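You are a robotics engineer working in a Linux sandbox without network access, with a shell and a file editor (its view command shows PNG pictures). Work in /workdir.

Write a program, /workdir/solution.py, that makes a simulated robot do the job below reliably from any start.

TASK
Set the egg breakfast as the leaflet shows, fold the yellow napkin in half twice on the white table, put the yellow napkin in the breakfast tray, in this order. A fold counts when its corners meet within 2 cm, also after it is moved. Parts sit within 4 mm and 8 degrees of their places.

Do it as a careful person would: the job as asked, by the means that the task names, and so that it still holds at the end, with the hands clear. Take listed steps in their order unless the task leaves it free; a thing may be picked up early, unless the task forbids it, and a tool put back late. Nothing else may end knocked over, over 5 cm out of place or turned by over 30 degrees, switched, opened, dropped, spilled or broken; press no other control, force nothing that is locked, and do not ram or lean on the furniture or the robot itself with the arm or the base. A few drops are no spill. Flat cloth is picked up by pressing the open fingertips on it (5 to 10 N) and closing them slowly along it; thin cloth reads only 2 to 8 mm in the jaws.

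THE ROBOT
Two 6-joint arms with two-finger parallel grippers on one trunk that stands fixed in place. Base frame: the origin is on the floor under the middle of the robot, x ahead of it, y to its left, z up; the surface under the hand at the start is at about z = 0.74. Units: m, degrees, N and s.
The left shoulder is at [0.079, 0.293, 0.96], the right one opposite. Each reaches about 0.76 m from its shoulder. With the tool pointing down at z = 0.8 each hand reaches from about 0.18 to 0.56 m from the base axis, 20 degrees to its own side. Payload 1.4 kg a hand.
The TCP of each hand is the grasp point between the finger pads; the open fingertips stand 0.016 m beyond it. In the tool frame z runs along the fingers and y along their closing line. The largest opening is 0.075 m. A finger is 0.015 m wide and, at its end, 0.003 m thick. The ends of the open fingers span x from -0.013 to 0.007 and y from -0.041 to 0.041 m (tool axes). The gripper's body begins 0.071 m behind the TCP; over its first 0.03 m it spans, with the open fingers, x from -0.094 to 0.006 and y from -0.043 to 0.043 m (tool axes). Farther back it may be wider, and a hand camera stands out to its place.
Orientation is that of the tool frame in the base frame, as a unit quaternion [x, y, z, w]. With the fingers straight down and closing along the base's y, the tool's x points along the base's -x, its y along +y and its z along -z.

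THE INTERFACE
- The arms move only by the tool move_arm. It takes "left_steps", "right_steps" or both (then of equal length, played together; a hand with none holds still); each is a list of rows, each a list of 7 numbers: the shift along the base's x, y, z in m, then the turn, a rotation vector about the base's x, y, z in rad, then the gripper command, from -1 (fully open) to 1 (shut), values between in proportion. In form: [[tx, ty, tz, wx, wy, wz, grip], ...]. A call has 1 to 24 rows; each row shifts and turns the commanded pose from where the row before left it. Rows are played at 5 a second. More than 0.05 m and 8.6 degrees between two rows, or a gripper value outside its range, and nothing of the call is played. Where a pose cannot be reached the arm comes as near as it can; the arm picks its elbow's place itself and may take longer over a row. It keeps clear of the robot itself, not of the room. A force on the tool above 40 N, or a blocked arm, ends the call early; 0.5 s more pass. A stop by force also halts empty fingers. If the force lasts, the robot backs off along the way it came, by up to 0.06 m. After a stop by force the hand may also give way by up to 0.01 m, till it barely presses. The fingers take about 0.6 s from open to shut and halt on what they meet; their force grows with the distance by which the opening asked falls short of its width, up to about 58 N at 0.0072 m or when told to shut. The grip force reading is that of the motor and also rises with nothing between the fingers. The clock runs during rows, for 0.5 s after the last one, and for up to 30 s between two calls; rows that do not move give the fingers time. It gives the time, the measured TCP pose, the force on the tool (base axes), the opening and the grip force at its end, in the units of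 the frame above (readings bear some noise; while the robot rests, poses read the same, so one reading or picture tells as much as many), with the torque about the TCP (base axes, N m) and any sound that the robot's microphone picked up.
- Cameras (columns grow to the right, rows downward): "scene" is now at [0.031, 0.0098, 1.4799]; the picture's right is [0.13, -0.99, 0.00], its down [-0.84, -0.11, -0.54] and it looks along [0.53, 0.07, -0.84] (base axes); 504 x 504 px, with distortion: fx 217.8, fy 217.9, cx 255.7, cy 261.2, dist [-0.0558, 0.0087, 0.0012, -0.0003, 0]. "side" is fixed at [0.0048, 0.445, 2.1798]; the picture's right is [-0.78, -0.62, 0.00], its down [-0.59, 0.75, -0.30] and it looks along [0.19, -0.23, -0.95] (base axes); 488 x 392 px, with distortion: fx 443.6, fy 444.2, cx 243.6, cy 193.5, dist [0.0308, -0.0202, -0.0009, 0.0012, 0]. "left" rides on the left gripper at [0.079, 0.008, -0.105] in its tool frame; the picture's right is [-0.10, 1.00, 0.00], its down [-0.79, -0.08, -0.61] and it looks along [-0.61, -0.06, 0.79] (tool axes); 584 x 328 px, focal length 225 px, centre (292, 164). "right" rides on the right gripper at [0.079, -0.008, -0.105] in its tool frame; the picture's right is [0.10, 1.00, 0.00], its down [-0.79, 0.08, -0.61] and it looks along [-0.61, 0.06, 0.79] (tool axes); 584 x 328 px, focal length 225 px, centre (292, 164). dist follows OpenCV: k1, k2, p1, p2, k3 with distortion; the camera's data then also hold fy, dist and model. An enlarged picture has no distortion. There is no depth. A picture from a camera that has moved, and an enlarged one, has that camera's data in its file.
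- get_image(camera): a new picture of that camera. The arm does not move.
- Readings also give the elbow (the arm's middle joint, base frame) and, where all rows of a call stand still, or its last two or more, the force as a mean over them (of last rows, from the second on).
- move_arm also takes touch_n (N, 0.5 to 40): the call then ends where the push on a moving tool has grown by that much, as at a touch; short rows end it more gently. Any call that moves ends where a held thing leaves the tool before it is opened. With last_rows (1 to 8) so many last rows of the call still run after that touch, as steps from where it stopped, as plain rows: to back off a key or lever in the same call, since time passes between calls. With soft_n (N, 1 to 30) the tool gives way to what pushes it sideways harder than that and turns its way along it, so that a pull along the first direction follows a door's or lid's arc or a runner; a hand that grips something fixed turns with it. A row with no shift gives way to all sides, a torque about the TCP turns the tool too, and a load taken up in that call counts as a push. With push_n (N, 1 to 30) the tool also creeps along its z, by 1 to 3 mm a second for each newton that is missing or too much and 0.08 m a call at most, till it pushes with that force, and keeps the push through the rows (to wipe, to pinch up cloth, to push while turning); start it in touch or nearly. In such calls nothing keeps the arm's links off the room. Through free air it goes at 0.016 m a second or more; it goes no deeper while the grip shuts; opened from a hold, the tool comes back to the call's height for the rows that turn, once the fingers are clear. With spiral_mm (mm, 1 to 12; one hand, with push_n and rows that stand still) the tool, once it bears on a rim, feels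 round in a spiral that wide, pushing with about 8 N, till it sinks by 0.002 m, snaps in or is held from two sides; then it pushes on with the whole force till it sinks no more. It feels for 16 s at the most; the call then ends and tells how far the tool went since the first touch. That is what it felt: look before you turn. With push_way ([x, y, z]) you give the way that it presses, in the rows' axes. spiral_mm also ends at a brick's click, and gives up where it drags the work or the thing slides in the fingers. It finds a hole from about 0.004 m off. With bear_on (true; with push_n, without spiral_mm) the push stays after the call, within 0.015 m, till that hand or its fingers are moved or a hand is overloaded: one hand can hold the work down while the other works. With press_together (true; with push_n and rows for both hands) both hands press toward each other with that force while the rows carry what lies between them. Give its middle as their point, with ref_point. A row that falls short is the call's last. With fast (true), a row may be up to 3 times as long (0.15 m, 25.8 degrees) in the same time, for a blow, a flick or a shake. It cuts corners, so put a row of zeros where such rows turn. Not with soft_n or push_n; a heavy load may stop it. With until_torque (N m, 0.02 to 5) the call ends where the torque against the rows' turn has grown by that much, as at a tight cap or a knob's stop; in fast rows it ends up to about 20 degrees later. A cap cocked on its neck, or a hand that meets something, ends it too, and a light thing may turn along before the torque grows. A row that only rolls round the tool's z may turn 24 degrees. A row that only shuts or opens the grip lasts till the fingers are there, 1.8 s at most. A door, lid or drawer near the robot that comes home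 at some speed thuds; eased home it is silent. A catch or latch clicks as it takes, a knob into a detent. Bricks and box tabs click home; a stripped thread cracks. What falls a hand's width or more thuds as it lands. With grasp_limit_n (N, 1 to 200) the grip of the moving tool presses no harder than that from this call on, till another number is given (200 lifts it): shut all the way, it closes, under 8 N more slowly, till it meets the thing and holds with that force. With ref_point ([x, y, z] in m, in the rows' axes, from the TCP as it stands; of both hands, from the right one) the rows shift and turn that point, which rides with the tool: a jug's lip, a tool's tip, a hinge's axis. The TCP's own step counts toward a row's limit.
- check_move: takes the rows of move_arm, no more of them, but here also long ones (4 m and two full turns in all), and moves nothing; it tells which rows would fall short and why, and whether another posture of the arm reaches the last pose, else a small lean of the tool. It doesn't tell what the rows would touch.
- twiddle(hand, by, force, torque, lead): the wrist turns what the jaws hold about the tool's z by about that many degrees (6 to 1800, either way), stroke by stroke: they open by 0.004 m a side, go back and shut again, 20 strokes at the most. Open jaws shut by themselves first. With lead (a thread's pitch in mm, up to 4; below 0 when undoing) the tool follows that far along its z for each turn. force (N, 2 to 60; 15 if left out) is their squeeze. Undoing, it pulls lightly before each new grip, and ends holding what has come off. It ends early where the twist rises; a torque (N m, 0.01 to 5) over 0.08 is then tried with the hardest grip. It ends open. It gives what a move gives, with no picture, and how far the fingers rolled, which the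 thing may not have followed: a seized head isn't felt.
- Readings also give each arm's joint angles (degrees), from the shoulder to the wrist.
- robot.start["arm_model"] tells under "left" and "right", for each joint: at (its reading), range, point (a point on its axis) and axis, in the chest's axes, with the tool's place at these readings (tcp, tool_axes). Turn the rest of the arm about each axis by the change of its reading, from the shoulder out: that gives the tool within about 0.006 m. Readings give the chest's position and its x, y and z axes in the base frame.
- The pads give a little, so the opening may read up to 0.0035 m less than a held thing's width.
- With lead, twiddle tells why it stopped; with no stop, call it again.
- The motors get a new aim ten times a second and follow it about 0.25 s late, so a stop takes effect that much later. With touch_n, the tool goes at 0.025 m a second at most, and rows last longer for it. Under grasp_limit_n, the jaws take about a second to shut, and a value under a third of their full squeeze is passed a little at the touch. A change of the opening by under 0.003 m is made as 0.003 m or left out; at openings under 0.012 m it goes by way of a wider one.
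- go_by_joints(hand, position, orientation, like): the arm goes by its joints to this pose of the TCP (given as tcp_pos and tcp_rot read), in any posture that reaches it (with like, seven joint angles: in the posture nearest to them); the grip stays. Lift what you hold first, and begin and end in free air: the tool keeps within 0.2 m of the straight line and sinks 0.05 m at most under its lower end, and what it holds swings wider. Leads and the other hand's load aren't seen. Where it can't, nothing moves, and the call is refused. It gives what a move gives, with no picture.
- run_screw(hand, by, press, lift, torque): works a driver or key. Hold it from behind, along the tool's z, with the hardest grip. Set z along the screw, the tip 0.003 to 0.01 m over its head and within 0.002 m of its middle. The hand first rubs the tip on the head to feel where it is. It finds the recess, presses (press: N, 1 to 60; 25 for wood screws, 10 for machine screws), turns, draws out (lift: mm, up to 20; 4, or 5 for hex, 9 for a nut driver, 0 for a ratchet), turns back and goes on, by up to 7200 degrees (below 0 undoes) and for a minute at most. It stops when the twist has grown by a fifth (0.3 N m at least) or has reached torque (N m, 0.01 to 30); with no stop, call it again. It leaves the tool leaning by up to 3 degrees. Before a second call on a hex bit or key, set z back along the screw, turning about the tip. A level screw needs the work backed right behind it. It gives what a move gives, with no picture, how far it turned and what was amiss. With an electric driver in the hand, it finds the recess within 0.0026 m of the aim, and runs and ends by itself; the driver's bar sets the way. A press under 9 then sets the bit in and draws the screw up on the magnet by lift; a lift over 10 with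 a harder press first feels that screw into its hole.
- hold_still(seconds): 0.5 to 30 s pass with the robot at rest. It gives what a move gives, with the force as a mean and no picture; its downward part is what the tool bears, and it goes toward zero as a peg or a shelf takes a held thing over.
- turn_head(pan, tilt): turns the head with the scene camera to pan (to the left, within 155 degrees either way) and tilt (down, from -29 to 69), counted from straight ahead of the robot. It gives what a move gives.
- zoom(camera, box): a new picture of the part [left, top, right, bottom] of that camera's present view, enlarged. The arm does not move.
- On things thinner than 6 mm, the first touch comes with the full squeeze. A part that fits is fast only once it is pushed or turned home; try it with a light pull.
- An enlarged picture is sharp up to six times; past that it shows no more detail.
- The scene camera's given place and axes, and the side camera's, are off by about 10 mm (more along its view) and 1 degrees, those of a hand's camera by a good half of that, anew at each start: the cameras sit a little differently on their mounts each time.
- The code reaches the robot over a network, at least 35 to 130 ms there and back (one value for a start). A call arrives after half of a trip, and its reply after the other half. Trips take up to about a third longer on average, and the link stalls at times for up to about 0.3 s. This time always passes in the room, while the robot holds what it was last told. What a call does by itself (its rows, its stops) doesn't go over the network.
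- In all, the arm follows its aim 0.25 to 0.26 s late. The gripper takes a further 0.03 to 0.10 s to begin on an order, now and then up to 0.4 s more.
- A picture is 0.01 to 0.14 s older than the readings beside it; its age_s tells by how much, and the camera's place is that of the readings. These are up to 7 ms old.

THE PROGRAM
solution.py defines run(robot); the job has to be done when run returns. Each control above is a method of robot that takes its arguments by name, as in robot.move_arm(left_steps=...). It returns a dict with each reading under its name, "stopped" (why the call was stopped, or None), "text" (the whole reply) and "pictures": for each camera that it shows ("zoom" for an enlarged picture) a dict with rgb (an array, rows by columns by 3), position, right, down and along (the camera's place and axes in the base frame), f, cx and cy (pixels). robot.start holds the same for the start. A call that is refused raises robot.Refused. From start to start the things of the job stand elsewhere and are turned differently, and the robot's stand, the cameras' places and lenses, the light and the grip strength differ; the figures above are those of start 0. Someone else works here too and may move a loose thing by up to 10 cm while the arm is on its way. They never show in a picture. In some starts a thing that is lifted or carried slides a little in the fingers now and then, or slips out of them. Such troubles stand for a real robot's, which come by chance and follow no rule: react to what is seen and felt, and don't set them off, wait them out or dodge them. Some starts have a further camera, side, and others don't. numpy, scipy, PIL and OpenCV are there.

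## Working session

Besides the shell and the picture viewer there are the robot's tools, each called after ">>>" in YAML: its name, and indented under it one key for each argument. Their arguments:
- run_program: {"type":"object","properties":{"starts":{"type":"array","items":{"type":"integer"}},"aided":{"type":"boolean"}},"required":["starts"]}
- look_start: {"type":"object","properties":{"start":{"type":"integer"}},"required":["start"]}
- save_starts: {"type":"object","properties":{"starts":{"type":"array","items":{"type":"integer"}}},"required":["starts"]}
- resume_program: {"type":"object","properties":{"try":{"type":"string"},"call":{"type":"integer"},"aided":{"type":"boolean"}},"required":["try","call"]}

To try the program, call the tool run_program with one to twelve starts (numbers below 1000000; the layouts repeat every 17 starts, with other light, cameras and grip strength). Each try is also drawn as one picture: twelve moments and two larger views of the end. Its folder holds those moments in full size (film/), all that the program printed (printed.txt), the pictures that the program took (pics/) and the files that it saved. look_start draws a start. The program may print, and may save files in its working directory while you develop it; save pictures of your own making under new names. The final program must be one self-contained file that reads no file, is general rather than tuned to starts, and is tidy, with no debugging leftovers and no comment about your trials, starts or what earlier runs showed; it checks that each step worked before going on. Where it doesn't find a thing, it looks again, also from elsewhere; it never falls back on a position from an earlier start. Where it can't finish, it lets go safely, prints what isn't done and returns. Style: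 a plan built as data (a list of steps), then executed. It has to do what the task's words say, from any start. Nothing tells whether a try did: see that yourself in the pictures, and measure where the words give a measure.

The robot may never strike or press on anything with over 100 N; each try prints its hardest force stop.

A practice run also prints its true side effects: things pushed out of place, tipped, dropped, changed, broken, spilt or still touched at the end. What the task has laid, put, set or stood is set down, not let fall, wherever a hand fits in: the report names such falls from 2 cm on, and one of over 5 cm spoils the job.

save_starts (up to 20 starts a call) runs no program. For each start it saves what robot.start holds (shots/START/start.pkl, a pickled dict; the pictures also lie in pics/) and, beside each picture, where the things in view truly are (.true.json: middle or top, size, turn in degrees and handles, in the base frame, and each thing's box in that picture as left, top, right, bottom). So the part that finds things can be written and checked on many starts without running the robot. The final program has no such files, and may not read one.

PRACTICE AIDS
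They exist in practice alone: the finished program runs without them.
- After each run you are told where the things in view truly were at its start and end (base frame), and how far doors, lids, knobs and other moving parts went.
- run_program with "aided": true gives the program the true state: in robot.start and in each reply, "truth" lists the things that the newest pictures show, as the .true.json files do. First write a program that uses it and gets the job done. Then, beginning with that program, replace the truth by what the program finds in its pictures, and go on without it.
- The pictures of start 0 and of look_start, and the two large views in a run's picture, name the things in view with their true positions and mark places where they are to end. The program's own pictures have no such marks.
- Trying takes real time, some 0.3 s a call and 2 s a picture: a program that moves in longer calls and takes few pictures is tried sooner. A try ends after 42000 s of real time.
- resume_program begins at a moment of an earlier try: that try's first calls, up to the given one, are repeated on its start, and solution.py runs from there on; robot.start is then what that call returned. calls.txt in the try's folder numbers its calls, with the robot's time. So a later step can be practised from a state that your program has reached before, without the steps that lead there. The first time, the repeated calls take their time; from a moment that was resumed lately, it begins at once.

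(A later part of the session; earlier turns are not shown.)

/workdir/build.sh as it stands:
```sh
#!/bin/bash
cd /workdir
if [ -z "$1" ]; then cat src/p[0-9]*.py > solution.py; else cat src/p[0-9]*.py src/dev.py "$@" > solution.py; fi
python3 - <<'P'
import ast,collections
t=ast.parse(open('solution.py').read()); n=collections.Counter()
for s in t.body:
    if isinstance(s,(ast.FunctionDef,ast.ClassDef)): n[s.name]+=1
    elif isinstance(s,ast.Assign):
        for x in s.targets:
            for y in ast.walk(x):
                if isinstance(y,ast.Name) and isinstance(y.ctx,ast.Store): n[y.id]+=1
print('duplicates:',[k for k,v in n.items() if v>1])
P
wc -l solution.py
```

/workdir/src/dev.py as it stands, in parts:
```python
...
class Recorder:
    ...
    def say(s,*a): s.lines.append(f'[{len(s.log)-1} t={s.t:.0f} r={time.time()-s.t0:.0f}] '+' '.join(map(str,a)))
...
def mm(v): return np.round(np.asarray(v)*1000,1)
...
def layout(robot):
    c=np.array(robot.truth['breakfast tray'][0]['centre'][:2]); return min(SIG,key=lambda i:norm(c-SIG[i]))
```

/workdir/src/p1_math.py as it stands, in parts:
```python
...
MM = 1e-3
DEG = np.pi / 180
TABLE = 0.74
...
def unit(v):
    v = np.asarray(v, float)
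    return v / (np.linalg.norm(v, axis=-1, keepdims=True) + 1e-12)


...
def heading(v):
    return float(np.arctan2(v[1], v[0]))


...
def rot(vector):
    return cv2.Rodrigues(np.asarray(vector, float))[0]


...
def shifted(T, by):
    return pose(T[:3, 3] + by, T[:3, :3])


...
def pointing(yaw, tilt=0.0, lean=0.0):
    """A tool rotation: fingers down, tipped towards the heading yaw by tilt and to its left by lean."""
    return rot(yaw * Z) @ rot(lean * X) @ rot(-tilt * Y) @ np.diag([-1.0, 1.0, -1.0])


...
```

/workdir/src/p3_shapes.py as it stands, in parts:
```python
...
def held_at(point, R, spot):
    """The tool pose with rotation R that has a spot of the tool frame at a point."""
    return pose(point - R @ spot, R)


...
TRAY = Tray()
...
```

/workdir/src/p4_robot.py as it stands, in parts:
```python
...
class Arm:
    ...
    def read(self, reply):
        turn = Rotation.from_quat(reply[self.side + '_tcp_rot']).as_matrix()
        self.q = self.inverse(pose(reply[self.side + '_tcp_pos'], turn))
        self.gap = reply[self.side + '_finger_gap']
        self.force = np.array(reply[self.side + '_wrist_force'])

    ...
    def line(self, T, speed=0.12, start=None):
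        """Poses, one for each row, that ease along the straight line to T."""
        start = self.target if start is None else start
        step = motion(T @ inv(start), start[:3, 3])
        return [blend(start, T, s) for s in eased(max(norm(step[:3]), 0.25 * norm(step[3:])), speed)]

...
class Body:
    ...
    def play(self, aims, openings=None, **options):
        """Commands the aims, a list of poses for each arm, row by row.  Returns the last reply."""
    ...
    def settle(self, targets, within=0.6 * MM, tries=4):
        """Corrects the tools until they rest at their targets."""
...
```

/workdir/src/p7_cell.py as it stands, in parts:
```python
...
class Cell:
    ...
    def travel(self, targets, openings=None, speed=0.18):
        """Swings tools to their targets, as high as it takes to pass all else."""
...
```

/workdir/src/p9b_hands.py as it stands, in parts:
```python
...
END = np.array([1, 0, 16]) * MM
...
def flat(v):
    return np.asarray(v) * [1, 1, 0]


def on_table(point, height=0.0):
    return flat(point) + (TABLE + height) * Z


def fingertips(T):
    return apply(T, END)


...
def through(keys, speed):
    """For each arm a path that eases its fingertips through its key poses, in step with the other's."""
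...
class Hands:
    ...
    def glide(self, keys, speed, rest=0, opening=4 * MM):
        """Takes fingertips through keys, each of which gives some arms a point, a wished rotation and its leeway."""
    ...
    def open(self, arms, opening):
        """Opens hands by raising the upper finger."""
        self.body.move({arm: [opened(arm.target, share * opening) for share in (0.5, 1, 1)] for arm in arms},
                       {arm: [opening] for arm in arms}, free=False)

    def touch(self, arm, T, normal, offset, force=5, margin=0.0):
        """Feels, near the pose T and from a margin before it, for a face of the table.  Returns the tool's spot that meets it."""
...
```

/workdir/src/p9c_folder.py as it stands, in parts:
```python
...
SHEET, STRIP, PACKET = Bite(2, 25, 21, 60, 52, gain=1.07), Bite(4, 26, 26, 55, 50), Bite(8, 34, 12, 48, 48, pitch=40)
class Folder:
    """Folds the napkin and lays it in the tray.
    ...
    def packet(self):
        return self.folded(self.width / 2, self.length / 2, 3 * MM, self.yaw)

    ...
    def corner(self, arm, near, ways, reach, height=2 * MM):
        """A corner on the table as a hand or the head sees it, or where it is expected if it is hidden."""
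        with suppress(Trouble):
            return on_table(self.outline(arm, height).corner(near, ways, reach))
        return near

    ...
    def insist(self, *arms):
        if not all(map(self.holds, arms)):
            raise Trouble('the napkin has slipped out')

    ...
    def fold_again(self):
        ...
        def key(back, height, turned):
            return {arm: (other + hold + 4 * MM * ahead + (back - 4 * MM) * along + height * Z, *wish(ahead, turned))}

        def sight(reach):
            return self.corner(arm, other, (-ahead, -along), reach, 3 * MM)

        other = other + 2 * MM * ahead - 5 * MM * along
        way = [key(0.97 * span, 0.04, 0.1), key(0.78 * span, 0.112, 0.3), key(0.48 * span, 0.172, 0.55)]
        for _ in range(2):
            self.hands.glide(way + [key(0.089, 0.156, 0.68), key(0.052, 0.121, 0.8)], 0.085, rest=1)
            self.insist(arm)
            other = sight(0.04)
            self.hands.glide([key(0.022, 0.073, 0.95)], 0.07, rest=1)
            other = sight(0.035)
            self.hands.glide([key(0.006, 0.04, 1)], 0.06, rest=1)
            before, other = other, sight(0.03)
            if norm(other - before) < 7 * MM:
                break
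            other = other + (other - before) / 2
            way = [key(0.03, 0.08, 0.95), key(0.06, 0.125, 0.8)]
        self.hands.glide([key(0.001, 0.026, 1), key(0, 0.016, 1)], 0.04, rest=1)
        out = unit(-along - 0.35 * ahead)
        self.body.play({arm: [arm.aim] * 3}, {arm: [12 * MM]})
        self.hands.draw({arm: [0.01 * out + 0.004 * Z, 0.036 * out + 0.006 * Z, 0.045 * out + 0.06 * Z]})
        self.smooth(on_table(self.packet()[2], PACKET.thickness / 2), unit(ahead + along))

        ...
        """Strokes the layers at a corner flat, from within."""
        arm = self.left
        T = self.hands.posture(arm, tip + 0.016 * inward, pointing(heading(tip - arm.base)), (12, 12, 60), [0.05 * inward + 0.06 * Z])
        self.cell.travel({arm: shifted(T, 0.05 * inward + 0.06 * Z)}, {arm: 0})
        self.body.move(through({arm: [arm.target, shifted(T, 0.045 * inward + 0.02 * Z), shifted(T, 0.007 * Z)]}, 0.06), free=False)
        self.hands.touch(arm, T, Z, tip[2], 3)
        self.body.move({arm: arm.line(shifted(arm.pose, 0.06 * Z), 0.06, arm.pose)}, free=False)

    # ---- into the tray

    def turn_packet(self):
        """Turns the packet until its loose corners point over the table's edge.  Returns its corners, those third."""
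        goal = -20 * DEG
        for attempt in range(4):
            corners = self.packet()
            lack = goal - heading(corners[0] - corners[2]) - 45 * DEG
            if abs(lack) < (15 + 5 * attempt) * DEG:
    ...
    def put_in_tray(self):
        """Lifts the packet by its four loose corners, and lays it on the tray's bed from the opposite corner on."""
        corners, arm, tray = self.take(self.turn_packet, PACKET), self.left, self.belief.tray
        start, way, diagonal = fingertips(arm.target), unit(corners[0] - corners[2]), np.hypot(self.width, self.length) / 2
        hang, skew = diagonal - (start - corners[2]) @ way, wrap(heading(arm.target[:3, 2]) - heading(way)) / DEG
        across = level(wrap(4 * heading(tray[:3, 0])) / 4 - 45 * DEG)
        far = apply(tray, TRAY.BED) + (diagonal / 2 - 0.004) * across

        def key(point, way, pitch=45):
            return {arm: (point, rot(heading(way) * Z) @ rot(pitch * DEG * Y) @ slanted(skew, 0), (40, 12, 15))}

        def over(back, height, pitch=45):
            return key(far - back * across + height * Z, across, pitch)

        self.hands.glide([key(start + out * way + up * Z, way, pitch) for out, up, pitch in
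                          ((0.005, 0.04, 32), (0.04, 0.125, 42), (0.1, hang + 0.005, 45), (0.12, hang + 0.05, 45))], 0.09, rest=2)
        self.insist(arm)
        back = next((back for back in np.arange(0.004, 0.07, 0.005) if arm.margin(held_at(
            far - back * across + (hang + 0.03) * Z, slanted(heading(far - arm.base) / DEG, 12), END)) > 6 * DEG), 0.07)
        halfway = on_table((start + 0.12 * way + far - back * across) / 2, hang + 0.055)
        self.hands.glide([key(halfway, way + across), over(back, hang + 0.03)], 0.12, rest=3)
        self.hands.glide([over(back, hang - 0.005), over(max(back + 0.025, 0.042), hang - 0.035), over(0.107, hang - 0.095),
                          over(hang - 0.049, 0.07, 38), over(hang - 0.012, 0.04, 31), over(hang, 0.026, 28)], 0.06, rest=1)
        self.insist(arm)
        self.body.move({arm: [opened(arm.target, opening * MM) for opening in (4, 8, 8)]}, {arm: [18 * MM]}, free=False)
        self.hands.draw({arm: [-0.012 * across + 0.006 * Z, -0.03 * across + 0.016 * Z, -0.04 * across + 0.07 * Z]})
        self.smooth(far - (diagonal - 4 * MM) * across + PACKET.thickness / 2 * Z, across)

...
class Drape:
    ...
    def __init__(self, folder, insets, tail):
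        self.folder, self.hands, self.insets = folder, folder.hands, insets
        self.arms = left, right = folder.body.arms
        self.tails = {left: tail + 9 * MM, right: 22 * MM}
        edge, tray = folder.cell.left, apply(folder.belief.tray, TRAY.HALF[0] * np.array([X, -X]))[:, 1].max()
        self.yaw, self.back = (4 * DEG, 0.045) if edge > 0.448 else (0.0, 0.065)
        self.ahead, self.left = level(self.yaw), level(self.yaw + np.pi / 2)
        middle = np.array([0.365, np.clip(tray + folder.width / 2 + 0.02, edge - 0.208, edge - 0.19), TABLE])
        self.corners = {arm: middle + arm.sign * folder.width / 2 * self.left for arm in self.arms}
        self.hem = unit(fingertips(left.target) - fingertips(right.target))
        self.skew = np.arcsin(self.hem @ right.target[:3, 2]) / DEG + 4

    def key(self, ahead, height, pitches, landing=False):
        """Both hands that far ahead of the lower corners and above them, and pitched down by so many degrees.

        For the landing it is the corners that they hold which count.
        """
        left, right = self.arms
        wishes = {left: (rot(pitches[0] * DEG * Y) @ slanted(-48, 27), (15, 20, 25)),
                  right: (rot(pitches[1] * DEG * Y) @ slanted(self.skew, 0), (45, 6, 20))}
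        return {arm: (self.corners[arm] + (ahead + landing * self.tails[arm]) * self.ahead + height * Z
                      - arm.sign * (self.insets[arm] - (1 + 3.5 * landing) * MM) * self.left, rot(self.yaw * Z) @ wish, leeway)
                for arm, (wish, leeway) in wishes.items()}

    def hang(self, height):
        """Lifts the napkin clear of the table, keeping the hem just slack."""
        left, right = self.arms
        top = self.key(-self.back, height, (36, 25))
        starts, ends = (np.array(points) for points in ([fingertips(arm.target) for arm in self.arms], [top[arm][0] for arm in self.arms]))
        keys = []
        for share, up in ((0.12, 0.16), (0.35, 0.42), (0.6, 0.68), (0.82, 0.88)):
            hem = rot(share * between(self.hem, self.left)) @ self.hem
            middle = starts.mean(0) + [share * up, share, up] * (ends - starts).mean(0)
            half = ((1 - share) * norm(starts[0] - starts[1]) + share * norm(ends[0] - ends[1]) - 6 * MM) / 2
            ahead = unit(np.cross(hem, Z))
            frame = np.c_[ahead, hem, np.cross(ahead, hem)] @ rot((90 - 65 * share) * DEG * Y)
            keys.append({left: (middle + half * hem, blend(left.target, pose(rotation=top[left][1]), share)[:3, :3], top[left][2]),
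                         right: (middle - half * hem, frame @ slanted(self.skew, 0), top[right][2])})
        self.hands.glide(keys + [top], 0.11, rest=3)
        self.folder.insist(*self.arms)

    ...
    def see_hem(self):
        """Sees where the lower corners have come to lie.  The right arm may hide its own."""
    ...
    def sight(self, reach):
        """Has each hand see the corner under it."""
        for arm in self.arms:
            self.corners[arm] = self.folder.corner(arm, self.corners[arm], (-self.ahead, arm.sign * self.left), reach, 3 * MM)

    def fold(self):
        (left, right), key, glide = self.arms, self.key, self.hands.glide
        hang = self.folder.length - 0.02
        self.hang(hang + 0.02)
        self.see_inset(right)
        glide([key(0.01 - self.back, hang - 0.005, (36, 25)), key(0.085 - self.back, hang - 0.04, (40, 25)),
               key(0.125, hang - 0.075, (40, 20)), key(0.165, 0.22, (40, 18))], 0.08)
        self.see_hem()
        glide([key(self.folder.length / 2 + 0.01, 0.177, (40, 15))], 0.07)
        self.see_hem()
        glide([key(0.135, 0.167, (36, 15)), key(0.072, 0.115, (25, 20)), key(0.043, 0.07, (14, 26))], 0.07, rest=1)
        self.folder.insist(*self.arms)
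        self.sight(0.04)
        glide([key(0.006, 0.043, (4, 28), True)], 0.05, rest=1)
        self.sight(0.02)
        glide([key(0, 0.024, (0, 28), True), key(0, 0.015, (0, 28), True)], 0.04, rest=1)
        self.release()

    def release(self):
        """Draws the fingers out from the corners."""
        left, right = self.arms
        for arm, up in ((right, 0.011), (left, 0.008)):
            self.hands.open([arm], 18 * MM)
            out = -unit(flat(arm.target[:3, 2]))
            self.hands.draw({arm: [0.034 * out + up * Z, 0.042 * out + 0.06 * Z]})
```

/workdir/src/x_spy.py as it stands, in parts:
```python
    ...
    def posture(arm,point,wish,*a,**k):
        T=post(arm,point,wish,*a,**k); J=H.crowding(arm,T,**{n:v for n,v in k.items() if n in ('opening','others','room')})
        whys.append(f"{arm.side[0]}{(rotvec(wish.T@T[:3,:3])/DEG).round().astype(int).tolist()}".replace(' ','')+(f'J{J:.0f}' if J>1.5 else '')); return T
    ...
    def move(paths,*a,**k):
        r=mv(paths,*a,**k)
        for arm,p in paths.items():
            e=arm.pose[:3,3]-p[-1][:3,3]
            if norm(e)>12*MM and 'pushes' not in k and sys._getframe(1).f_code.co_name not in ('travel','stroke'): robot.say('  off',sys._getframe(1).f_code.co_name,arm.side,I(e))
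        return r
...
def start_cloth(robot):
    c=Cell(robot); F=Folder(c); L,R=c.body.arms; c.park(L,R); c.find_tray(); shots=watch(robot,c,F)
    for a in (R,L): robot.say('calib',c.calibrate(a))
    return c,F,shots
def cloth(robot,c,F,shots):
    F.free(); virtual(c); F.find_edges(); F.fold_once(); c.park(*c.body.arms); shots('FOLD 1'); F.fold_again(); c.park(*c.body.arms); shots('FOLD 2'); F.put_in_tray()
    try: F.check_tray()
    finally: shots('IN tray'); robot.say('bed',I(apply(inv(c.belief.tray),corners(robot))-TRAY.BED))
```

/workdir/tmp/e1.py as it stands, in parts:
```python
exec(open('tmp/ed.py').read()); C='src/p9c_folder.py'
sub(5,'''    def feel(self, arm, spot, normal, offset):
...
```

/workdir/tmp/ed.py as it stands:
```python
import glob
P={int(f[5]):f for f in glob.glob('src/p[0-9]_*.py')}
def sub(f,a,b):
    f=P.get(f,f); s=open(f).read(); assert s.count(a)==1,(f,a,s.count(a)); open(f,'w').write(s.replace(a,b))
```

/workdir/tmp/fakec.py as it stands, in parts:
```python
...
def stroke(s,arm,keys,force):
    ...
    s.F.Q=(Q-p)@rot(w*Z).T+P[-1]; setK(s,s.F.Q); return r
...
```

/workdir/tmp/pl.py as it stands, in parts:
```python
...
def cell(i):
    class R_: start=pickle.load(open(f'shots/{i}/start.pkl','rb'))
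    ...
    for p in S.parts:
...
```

View /workdir/tmp/m.png

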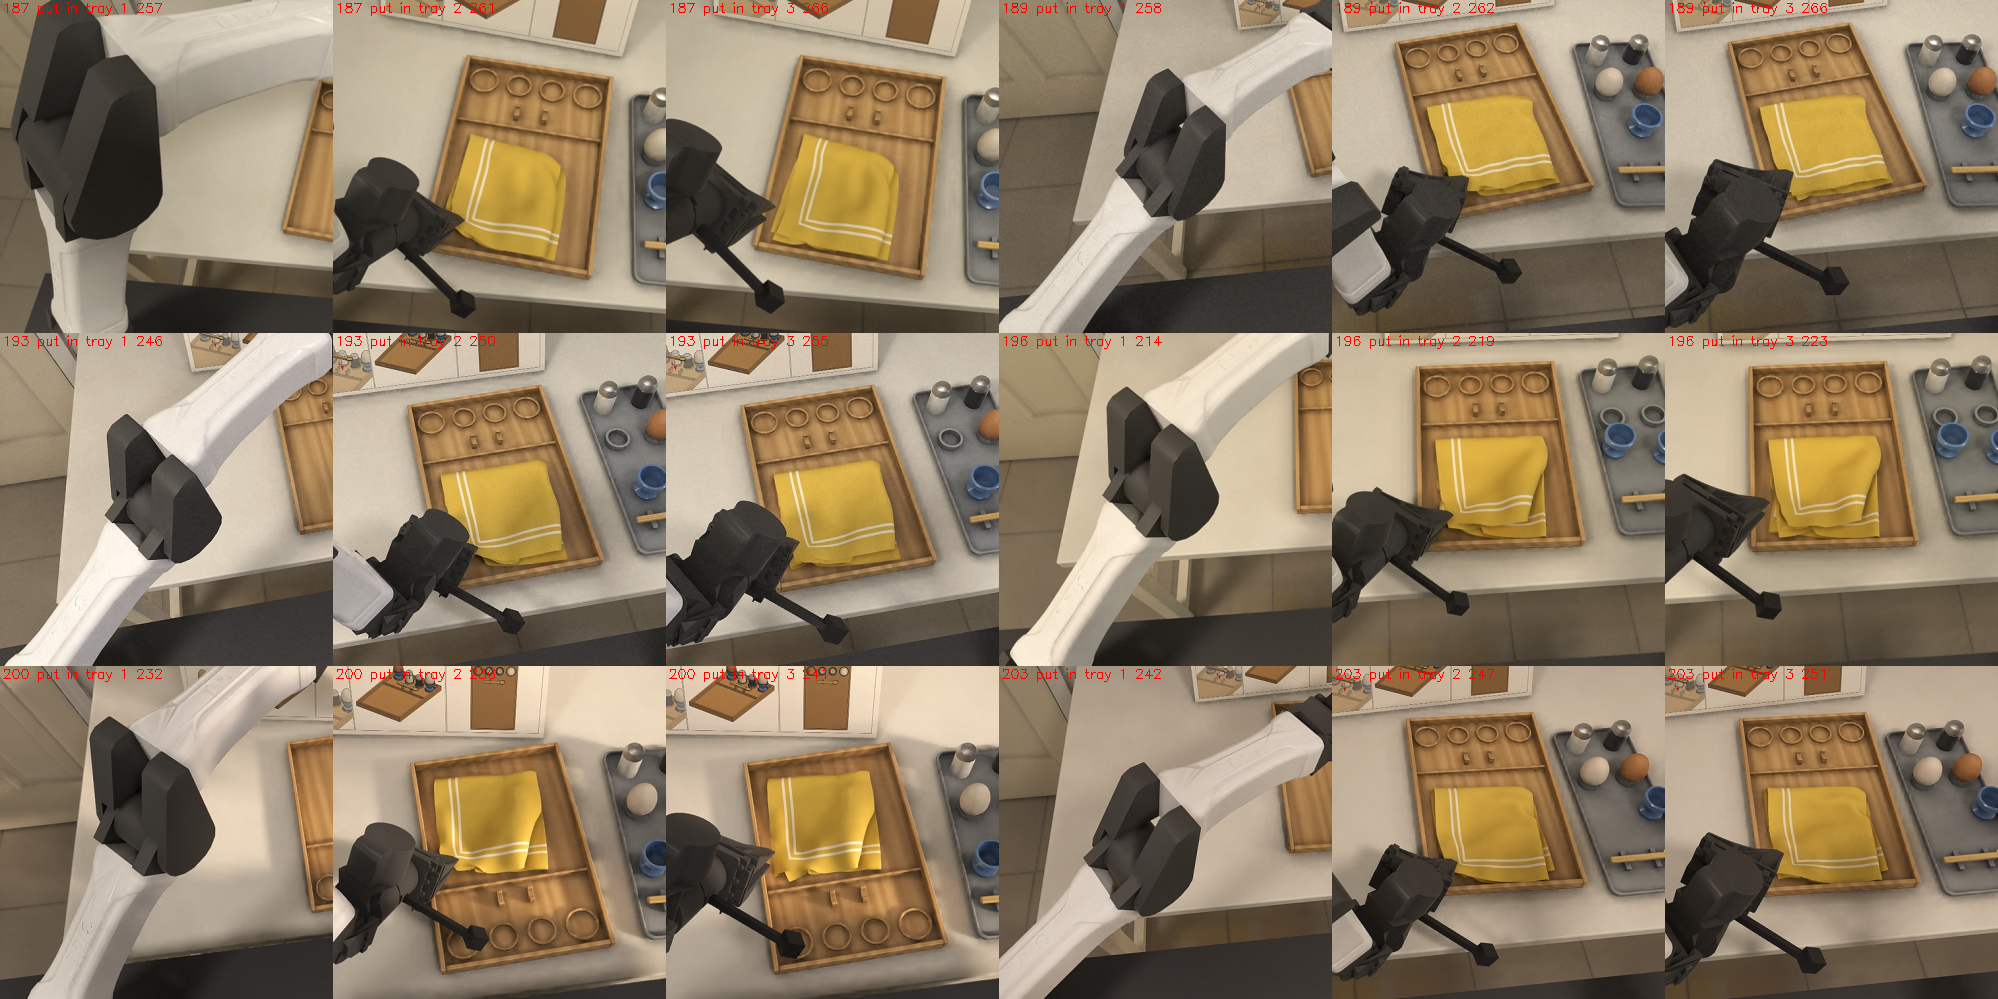

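```bash
cd /workdir && python3 - <<'E'
exec(open('tmp/ed.py').read()); F='src/p9c_folder.py'
# fold 2: more slack, tidy
sub(F,"way + [key(0.089, 0.156, 0.68), key(0.052, 0.121, 0.8)]","way + [key(0.082, 0.16, 0.68), key(0.04, 0.125, 0.8)]")
sub(F,"self.hands.glide([key(0.022, 0.073, 0.95)], 0.07, rest=1)","self.hands.glide([key(0.017, 0.075, 0.95)], 0.07, rest=1)")
sub(F,"way = [key(0.03, 0.08, 0.95), key(0.06, 0.125, 0.8)]","way = [key(0.025, 0.08, 0.95), key(0.05, 0.13, 0.8)]")
s=open(F).read(); a=s.index("        self.smooth(on_table(self.packet()[2]"); b=s.index("    # ---- into the tray")
s=s[:a]+'''        self.tidy(self.packet()[2], unit(ahead + along))

    def tidy(self, tip, inward, floor=0.0):
        """Strokes the packet's loose corners flat, and evens them by pushing each of their edges a little way in."""
        arm, ways = self.left, [rot(turn * DEG * Z) @ inward for turn in (45, -45)]

        def above(offset, wish, leeway, reach):
            T = self.hands.posture(arm, on_table(tip + offset, floor), wish, leeway, [0.06 * Z], room=4 * MM)
            self.cell.travel({arm: shifted(T, 0.06 * Z)}, {arm: 0})
            seen = self.corner(arm, tip, (-ways[0], -ways[1]), reach, floor + 2 * MM)
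            return seen, shifted(T, flat(seen - tip))

        tip, T = above(0.03 * inward, pointing(heading(tip - arm.base)), (12, 12, 60), 0.045)
        self.smooth(shifted(T, -0.014 * inward), inward, floor)
        for way, along in (ways, ways[::-1]):
            wish = max((pointing(heading(side * along)) for side in (1, -1)), key=lambda R: R[:, 0] @ (arm.base - tip))
            tip, T = above(8 * MM * along - 9 * MM * way, wish, (5, 5, 8), 0.025)
            self.push_edge(T, way)

    def push_edge(self, T, way):
        self.hands.stroke(self.left, [T, shifted(T, 0.017 * way)], 3)

    def smooth(self, T, inward, floor):
        """Strokes the layers at a corner flat, from within."""
        arm = self.left
        self.body.move(through({arm: [arm.target, shifted(T, 0.035 * inward + 0.03 * Z), shifted(T, 0.012 * Z)]}, 0.06), free=False)
        self.hands.touch(arm, T, Z, TABLE + floor + 3 * MM, 3)
        self.body.move({arm: arm.line(shifted(arm.pose, 0.06 * Z), 0.06, arm.pose)}, free=False)

'''+s[b:]; open(F,'w').write(s)
# tray
sub(F,"(diagonal / 2 - 0.004) * across","(diagonal / 2 + 0.004) * across")
sub(F,"""over(max(back + 0.025, 0.042), hang - 0.035), over(0.107, hang - 0.095),
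                          over(hang - 0.049, 0.07, 38), over(hang - 0.012, 0.04, 31), over(hang, 0.026, 28)]""","""over(max(back + 0.025, 0.042), hang - 0.035), over(0.102, hang - 0.095),
                          over(hang - 0.06, 0.07, 38), over(hang - 0.026, 0.04, 31), over(hang - 0.015, 0.026, 28)]""")
sub(F,"self.smooth(far - (diagonal - 4 * MM) * across + PACKET.thickness / 2 * Z, across)","self.tidy(far - (diagonal - 0.012) * across, across, TRAY.FLOOR)")
# fold 1
sub(F,'''    def key(self, ahead, height, pitches, landing=False):
        """Both hands that far ahead of the lower corners and above them, and pitched down by so many degrees.

        For the landing it is the corners that they hold which count.
        """''','''    def key(self, ahead, height, pitches, landing=False):
        """The held corners that far ahead of the lower ones and above them, with the hands pitched down by so many degrees."""''')
sub(F,"(ahead + landing * self.tails[arm]) * self.ahead + height * Z\n","(ahead + self.tails[arm]) * self.ahead + (height + (0.03 - self.tails[arm]) / 2) * Z\n")
sub(F,"top = self.key(-self.back, height, (36, 25))","top = self.key(-self.back, height, (36, 25))")
sub(F,"(4 * DEG, 0.045) if edge > 0.448 else (0.0, 0.065)","(4 * DEG, 0.068) if edge > 0.448 else (0.0, 0.088)")
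s=open(F).read(); a=s.index("        glide([key(0.01 - self.back"); b=s.index("        self.release()")
s=s[:a]+'''        glide([key(0.015 - self.back, hang - 0.008, (36, 25)), key(0.02, hang - 0.026, (40, 25)),
               key(0.07, hang - 0.052, (40, 23)), key(0.11, hang - 0.082, (40, 20)), key(0.143, 0.22, (40, 18))], 0.08)
        self.see_hem()
        glide([key(self.folder.length / 2 - 0.022, 0.18, (40, 15))], 0.07)
        self.see_hem()
        glide([key(0.095, 0.17, (36, 15)), key(0.03, 0.12, (25, 22)), key(0.009, 0.072, (14, 28))], 0.07, rest=1)
        self.folder.insist(*self.arms)
        self.sight(0.04)
        glide([key(0.004, 0.043, (4, 31), True)], 0.05, rest=1)
        self.sight(0.02)
        glide([key(0, 0.024, (0, 31), True), key(0, 0.015, (0, 31), True)], 0.04, rest=1)
'''+s[b:]; open(F,'w').write(s)
E
cat > src/e25.py <<'E'
PLAIN=Folder.push_edge
def pinned(s,T,way):
    arm=s.left; side=np.sign(T[:3,1]@way); floor=fingertips(T)[2]
    P=held_at(fingertips(T)+.0235*way, rot(-3*DEG*np.cross(Z,way))@T[:3,:3],END)
    s.cell.travel({arm:shifted(P,.06*Z)},{arm:.044})
    s.body.move({arm:arm.line(shifted(P,.025*Z),.07)},rest=1); s.body.settle({arm:arm.target},1.5*MM,2)
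    s.hands.touch(arm,P,Z,floor,6)
    s.body.play({arm:[arm.aim]*6},{arm:[.04,.036,.032,.028]})
    s.body.robot.say('pinned gap',mm(arm.gap)); s.shots('squeezed')
    s.body.move({arm:arm.line(shifted(arm.pose,.06*Z),.06,arm.pose)},free=False); s.shots('pinned')
@recorded
def run(robot):
    c,F,shots=start_cloth(robot); F.shots=shots; odd=layout(robot)%2; tidy=F.tidy; smooth=F.smooth
    def sm(*a): shots('untidy'); smooth(*a); shots('smoothed')
    def td(tip,inward,floor=0.):
        F.push_edge=(lambda *a:pinned(F,*a)) if odd==(floor>0) else (lambda *a:PLAIN(F,*a))
        tidy(tip,inward,floor)
    F.smooth=sm; F.tidy=td
    cloth(robot,c,F,shots)
E
grep -n "def layout" -A6 src/dev.py; grep -n "FLOOR" src/p3_shapes.py | head -3; ./build.sh src/x_spy.py src/e25.py && timeout 550 python3 tmp/fakec.py src/e25.py 0 3 4 10 13 14 2>&1 | grep -E "==|J[0-9]|TROUBLE|ENDED|Error|line"
```

```text
34:def layout(robot):
35-    c=np.array(robot.truth['breakfast tray'][0]['centre'][:2]); return min(SIG,key=lambda i:norm(c-SIG[i]))
21:    HALF, HEIGHT, FLOOR, WALL = np.array([120, 172]) * MM, 22 * MM, 6 * MM, 8 * MM
34:        return np.minimum(wall, fittings), np.where(out < 0, points[:, 2] - self.FLOOR, 1)
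duplicates: []
2761 solution.py
== 0 32 s
== 3 21 s
== 4 24 s
== 10 26 s
== 13 18 s
== 14 21 s
```

```bash
cd /workdir && sed -i 's/+.0235\*way/+.0245*way/; s/\[.04,.036,.032,.028\]/[.04,.035,.03,.026]/' src/e25.py && ./build.sh src/x_spy.py src/e25.py
```

```text
duplicates: []
2761 solution.py
```

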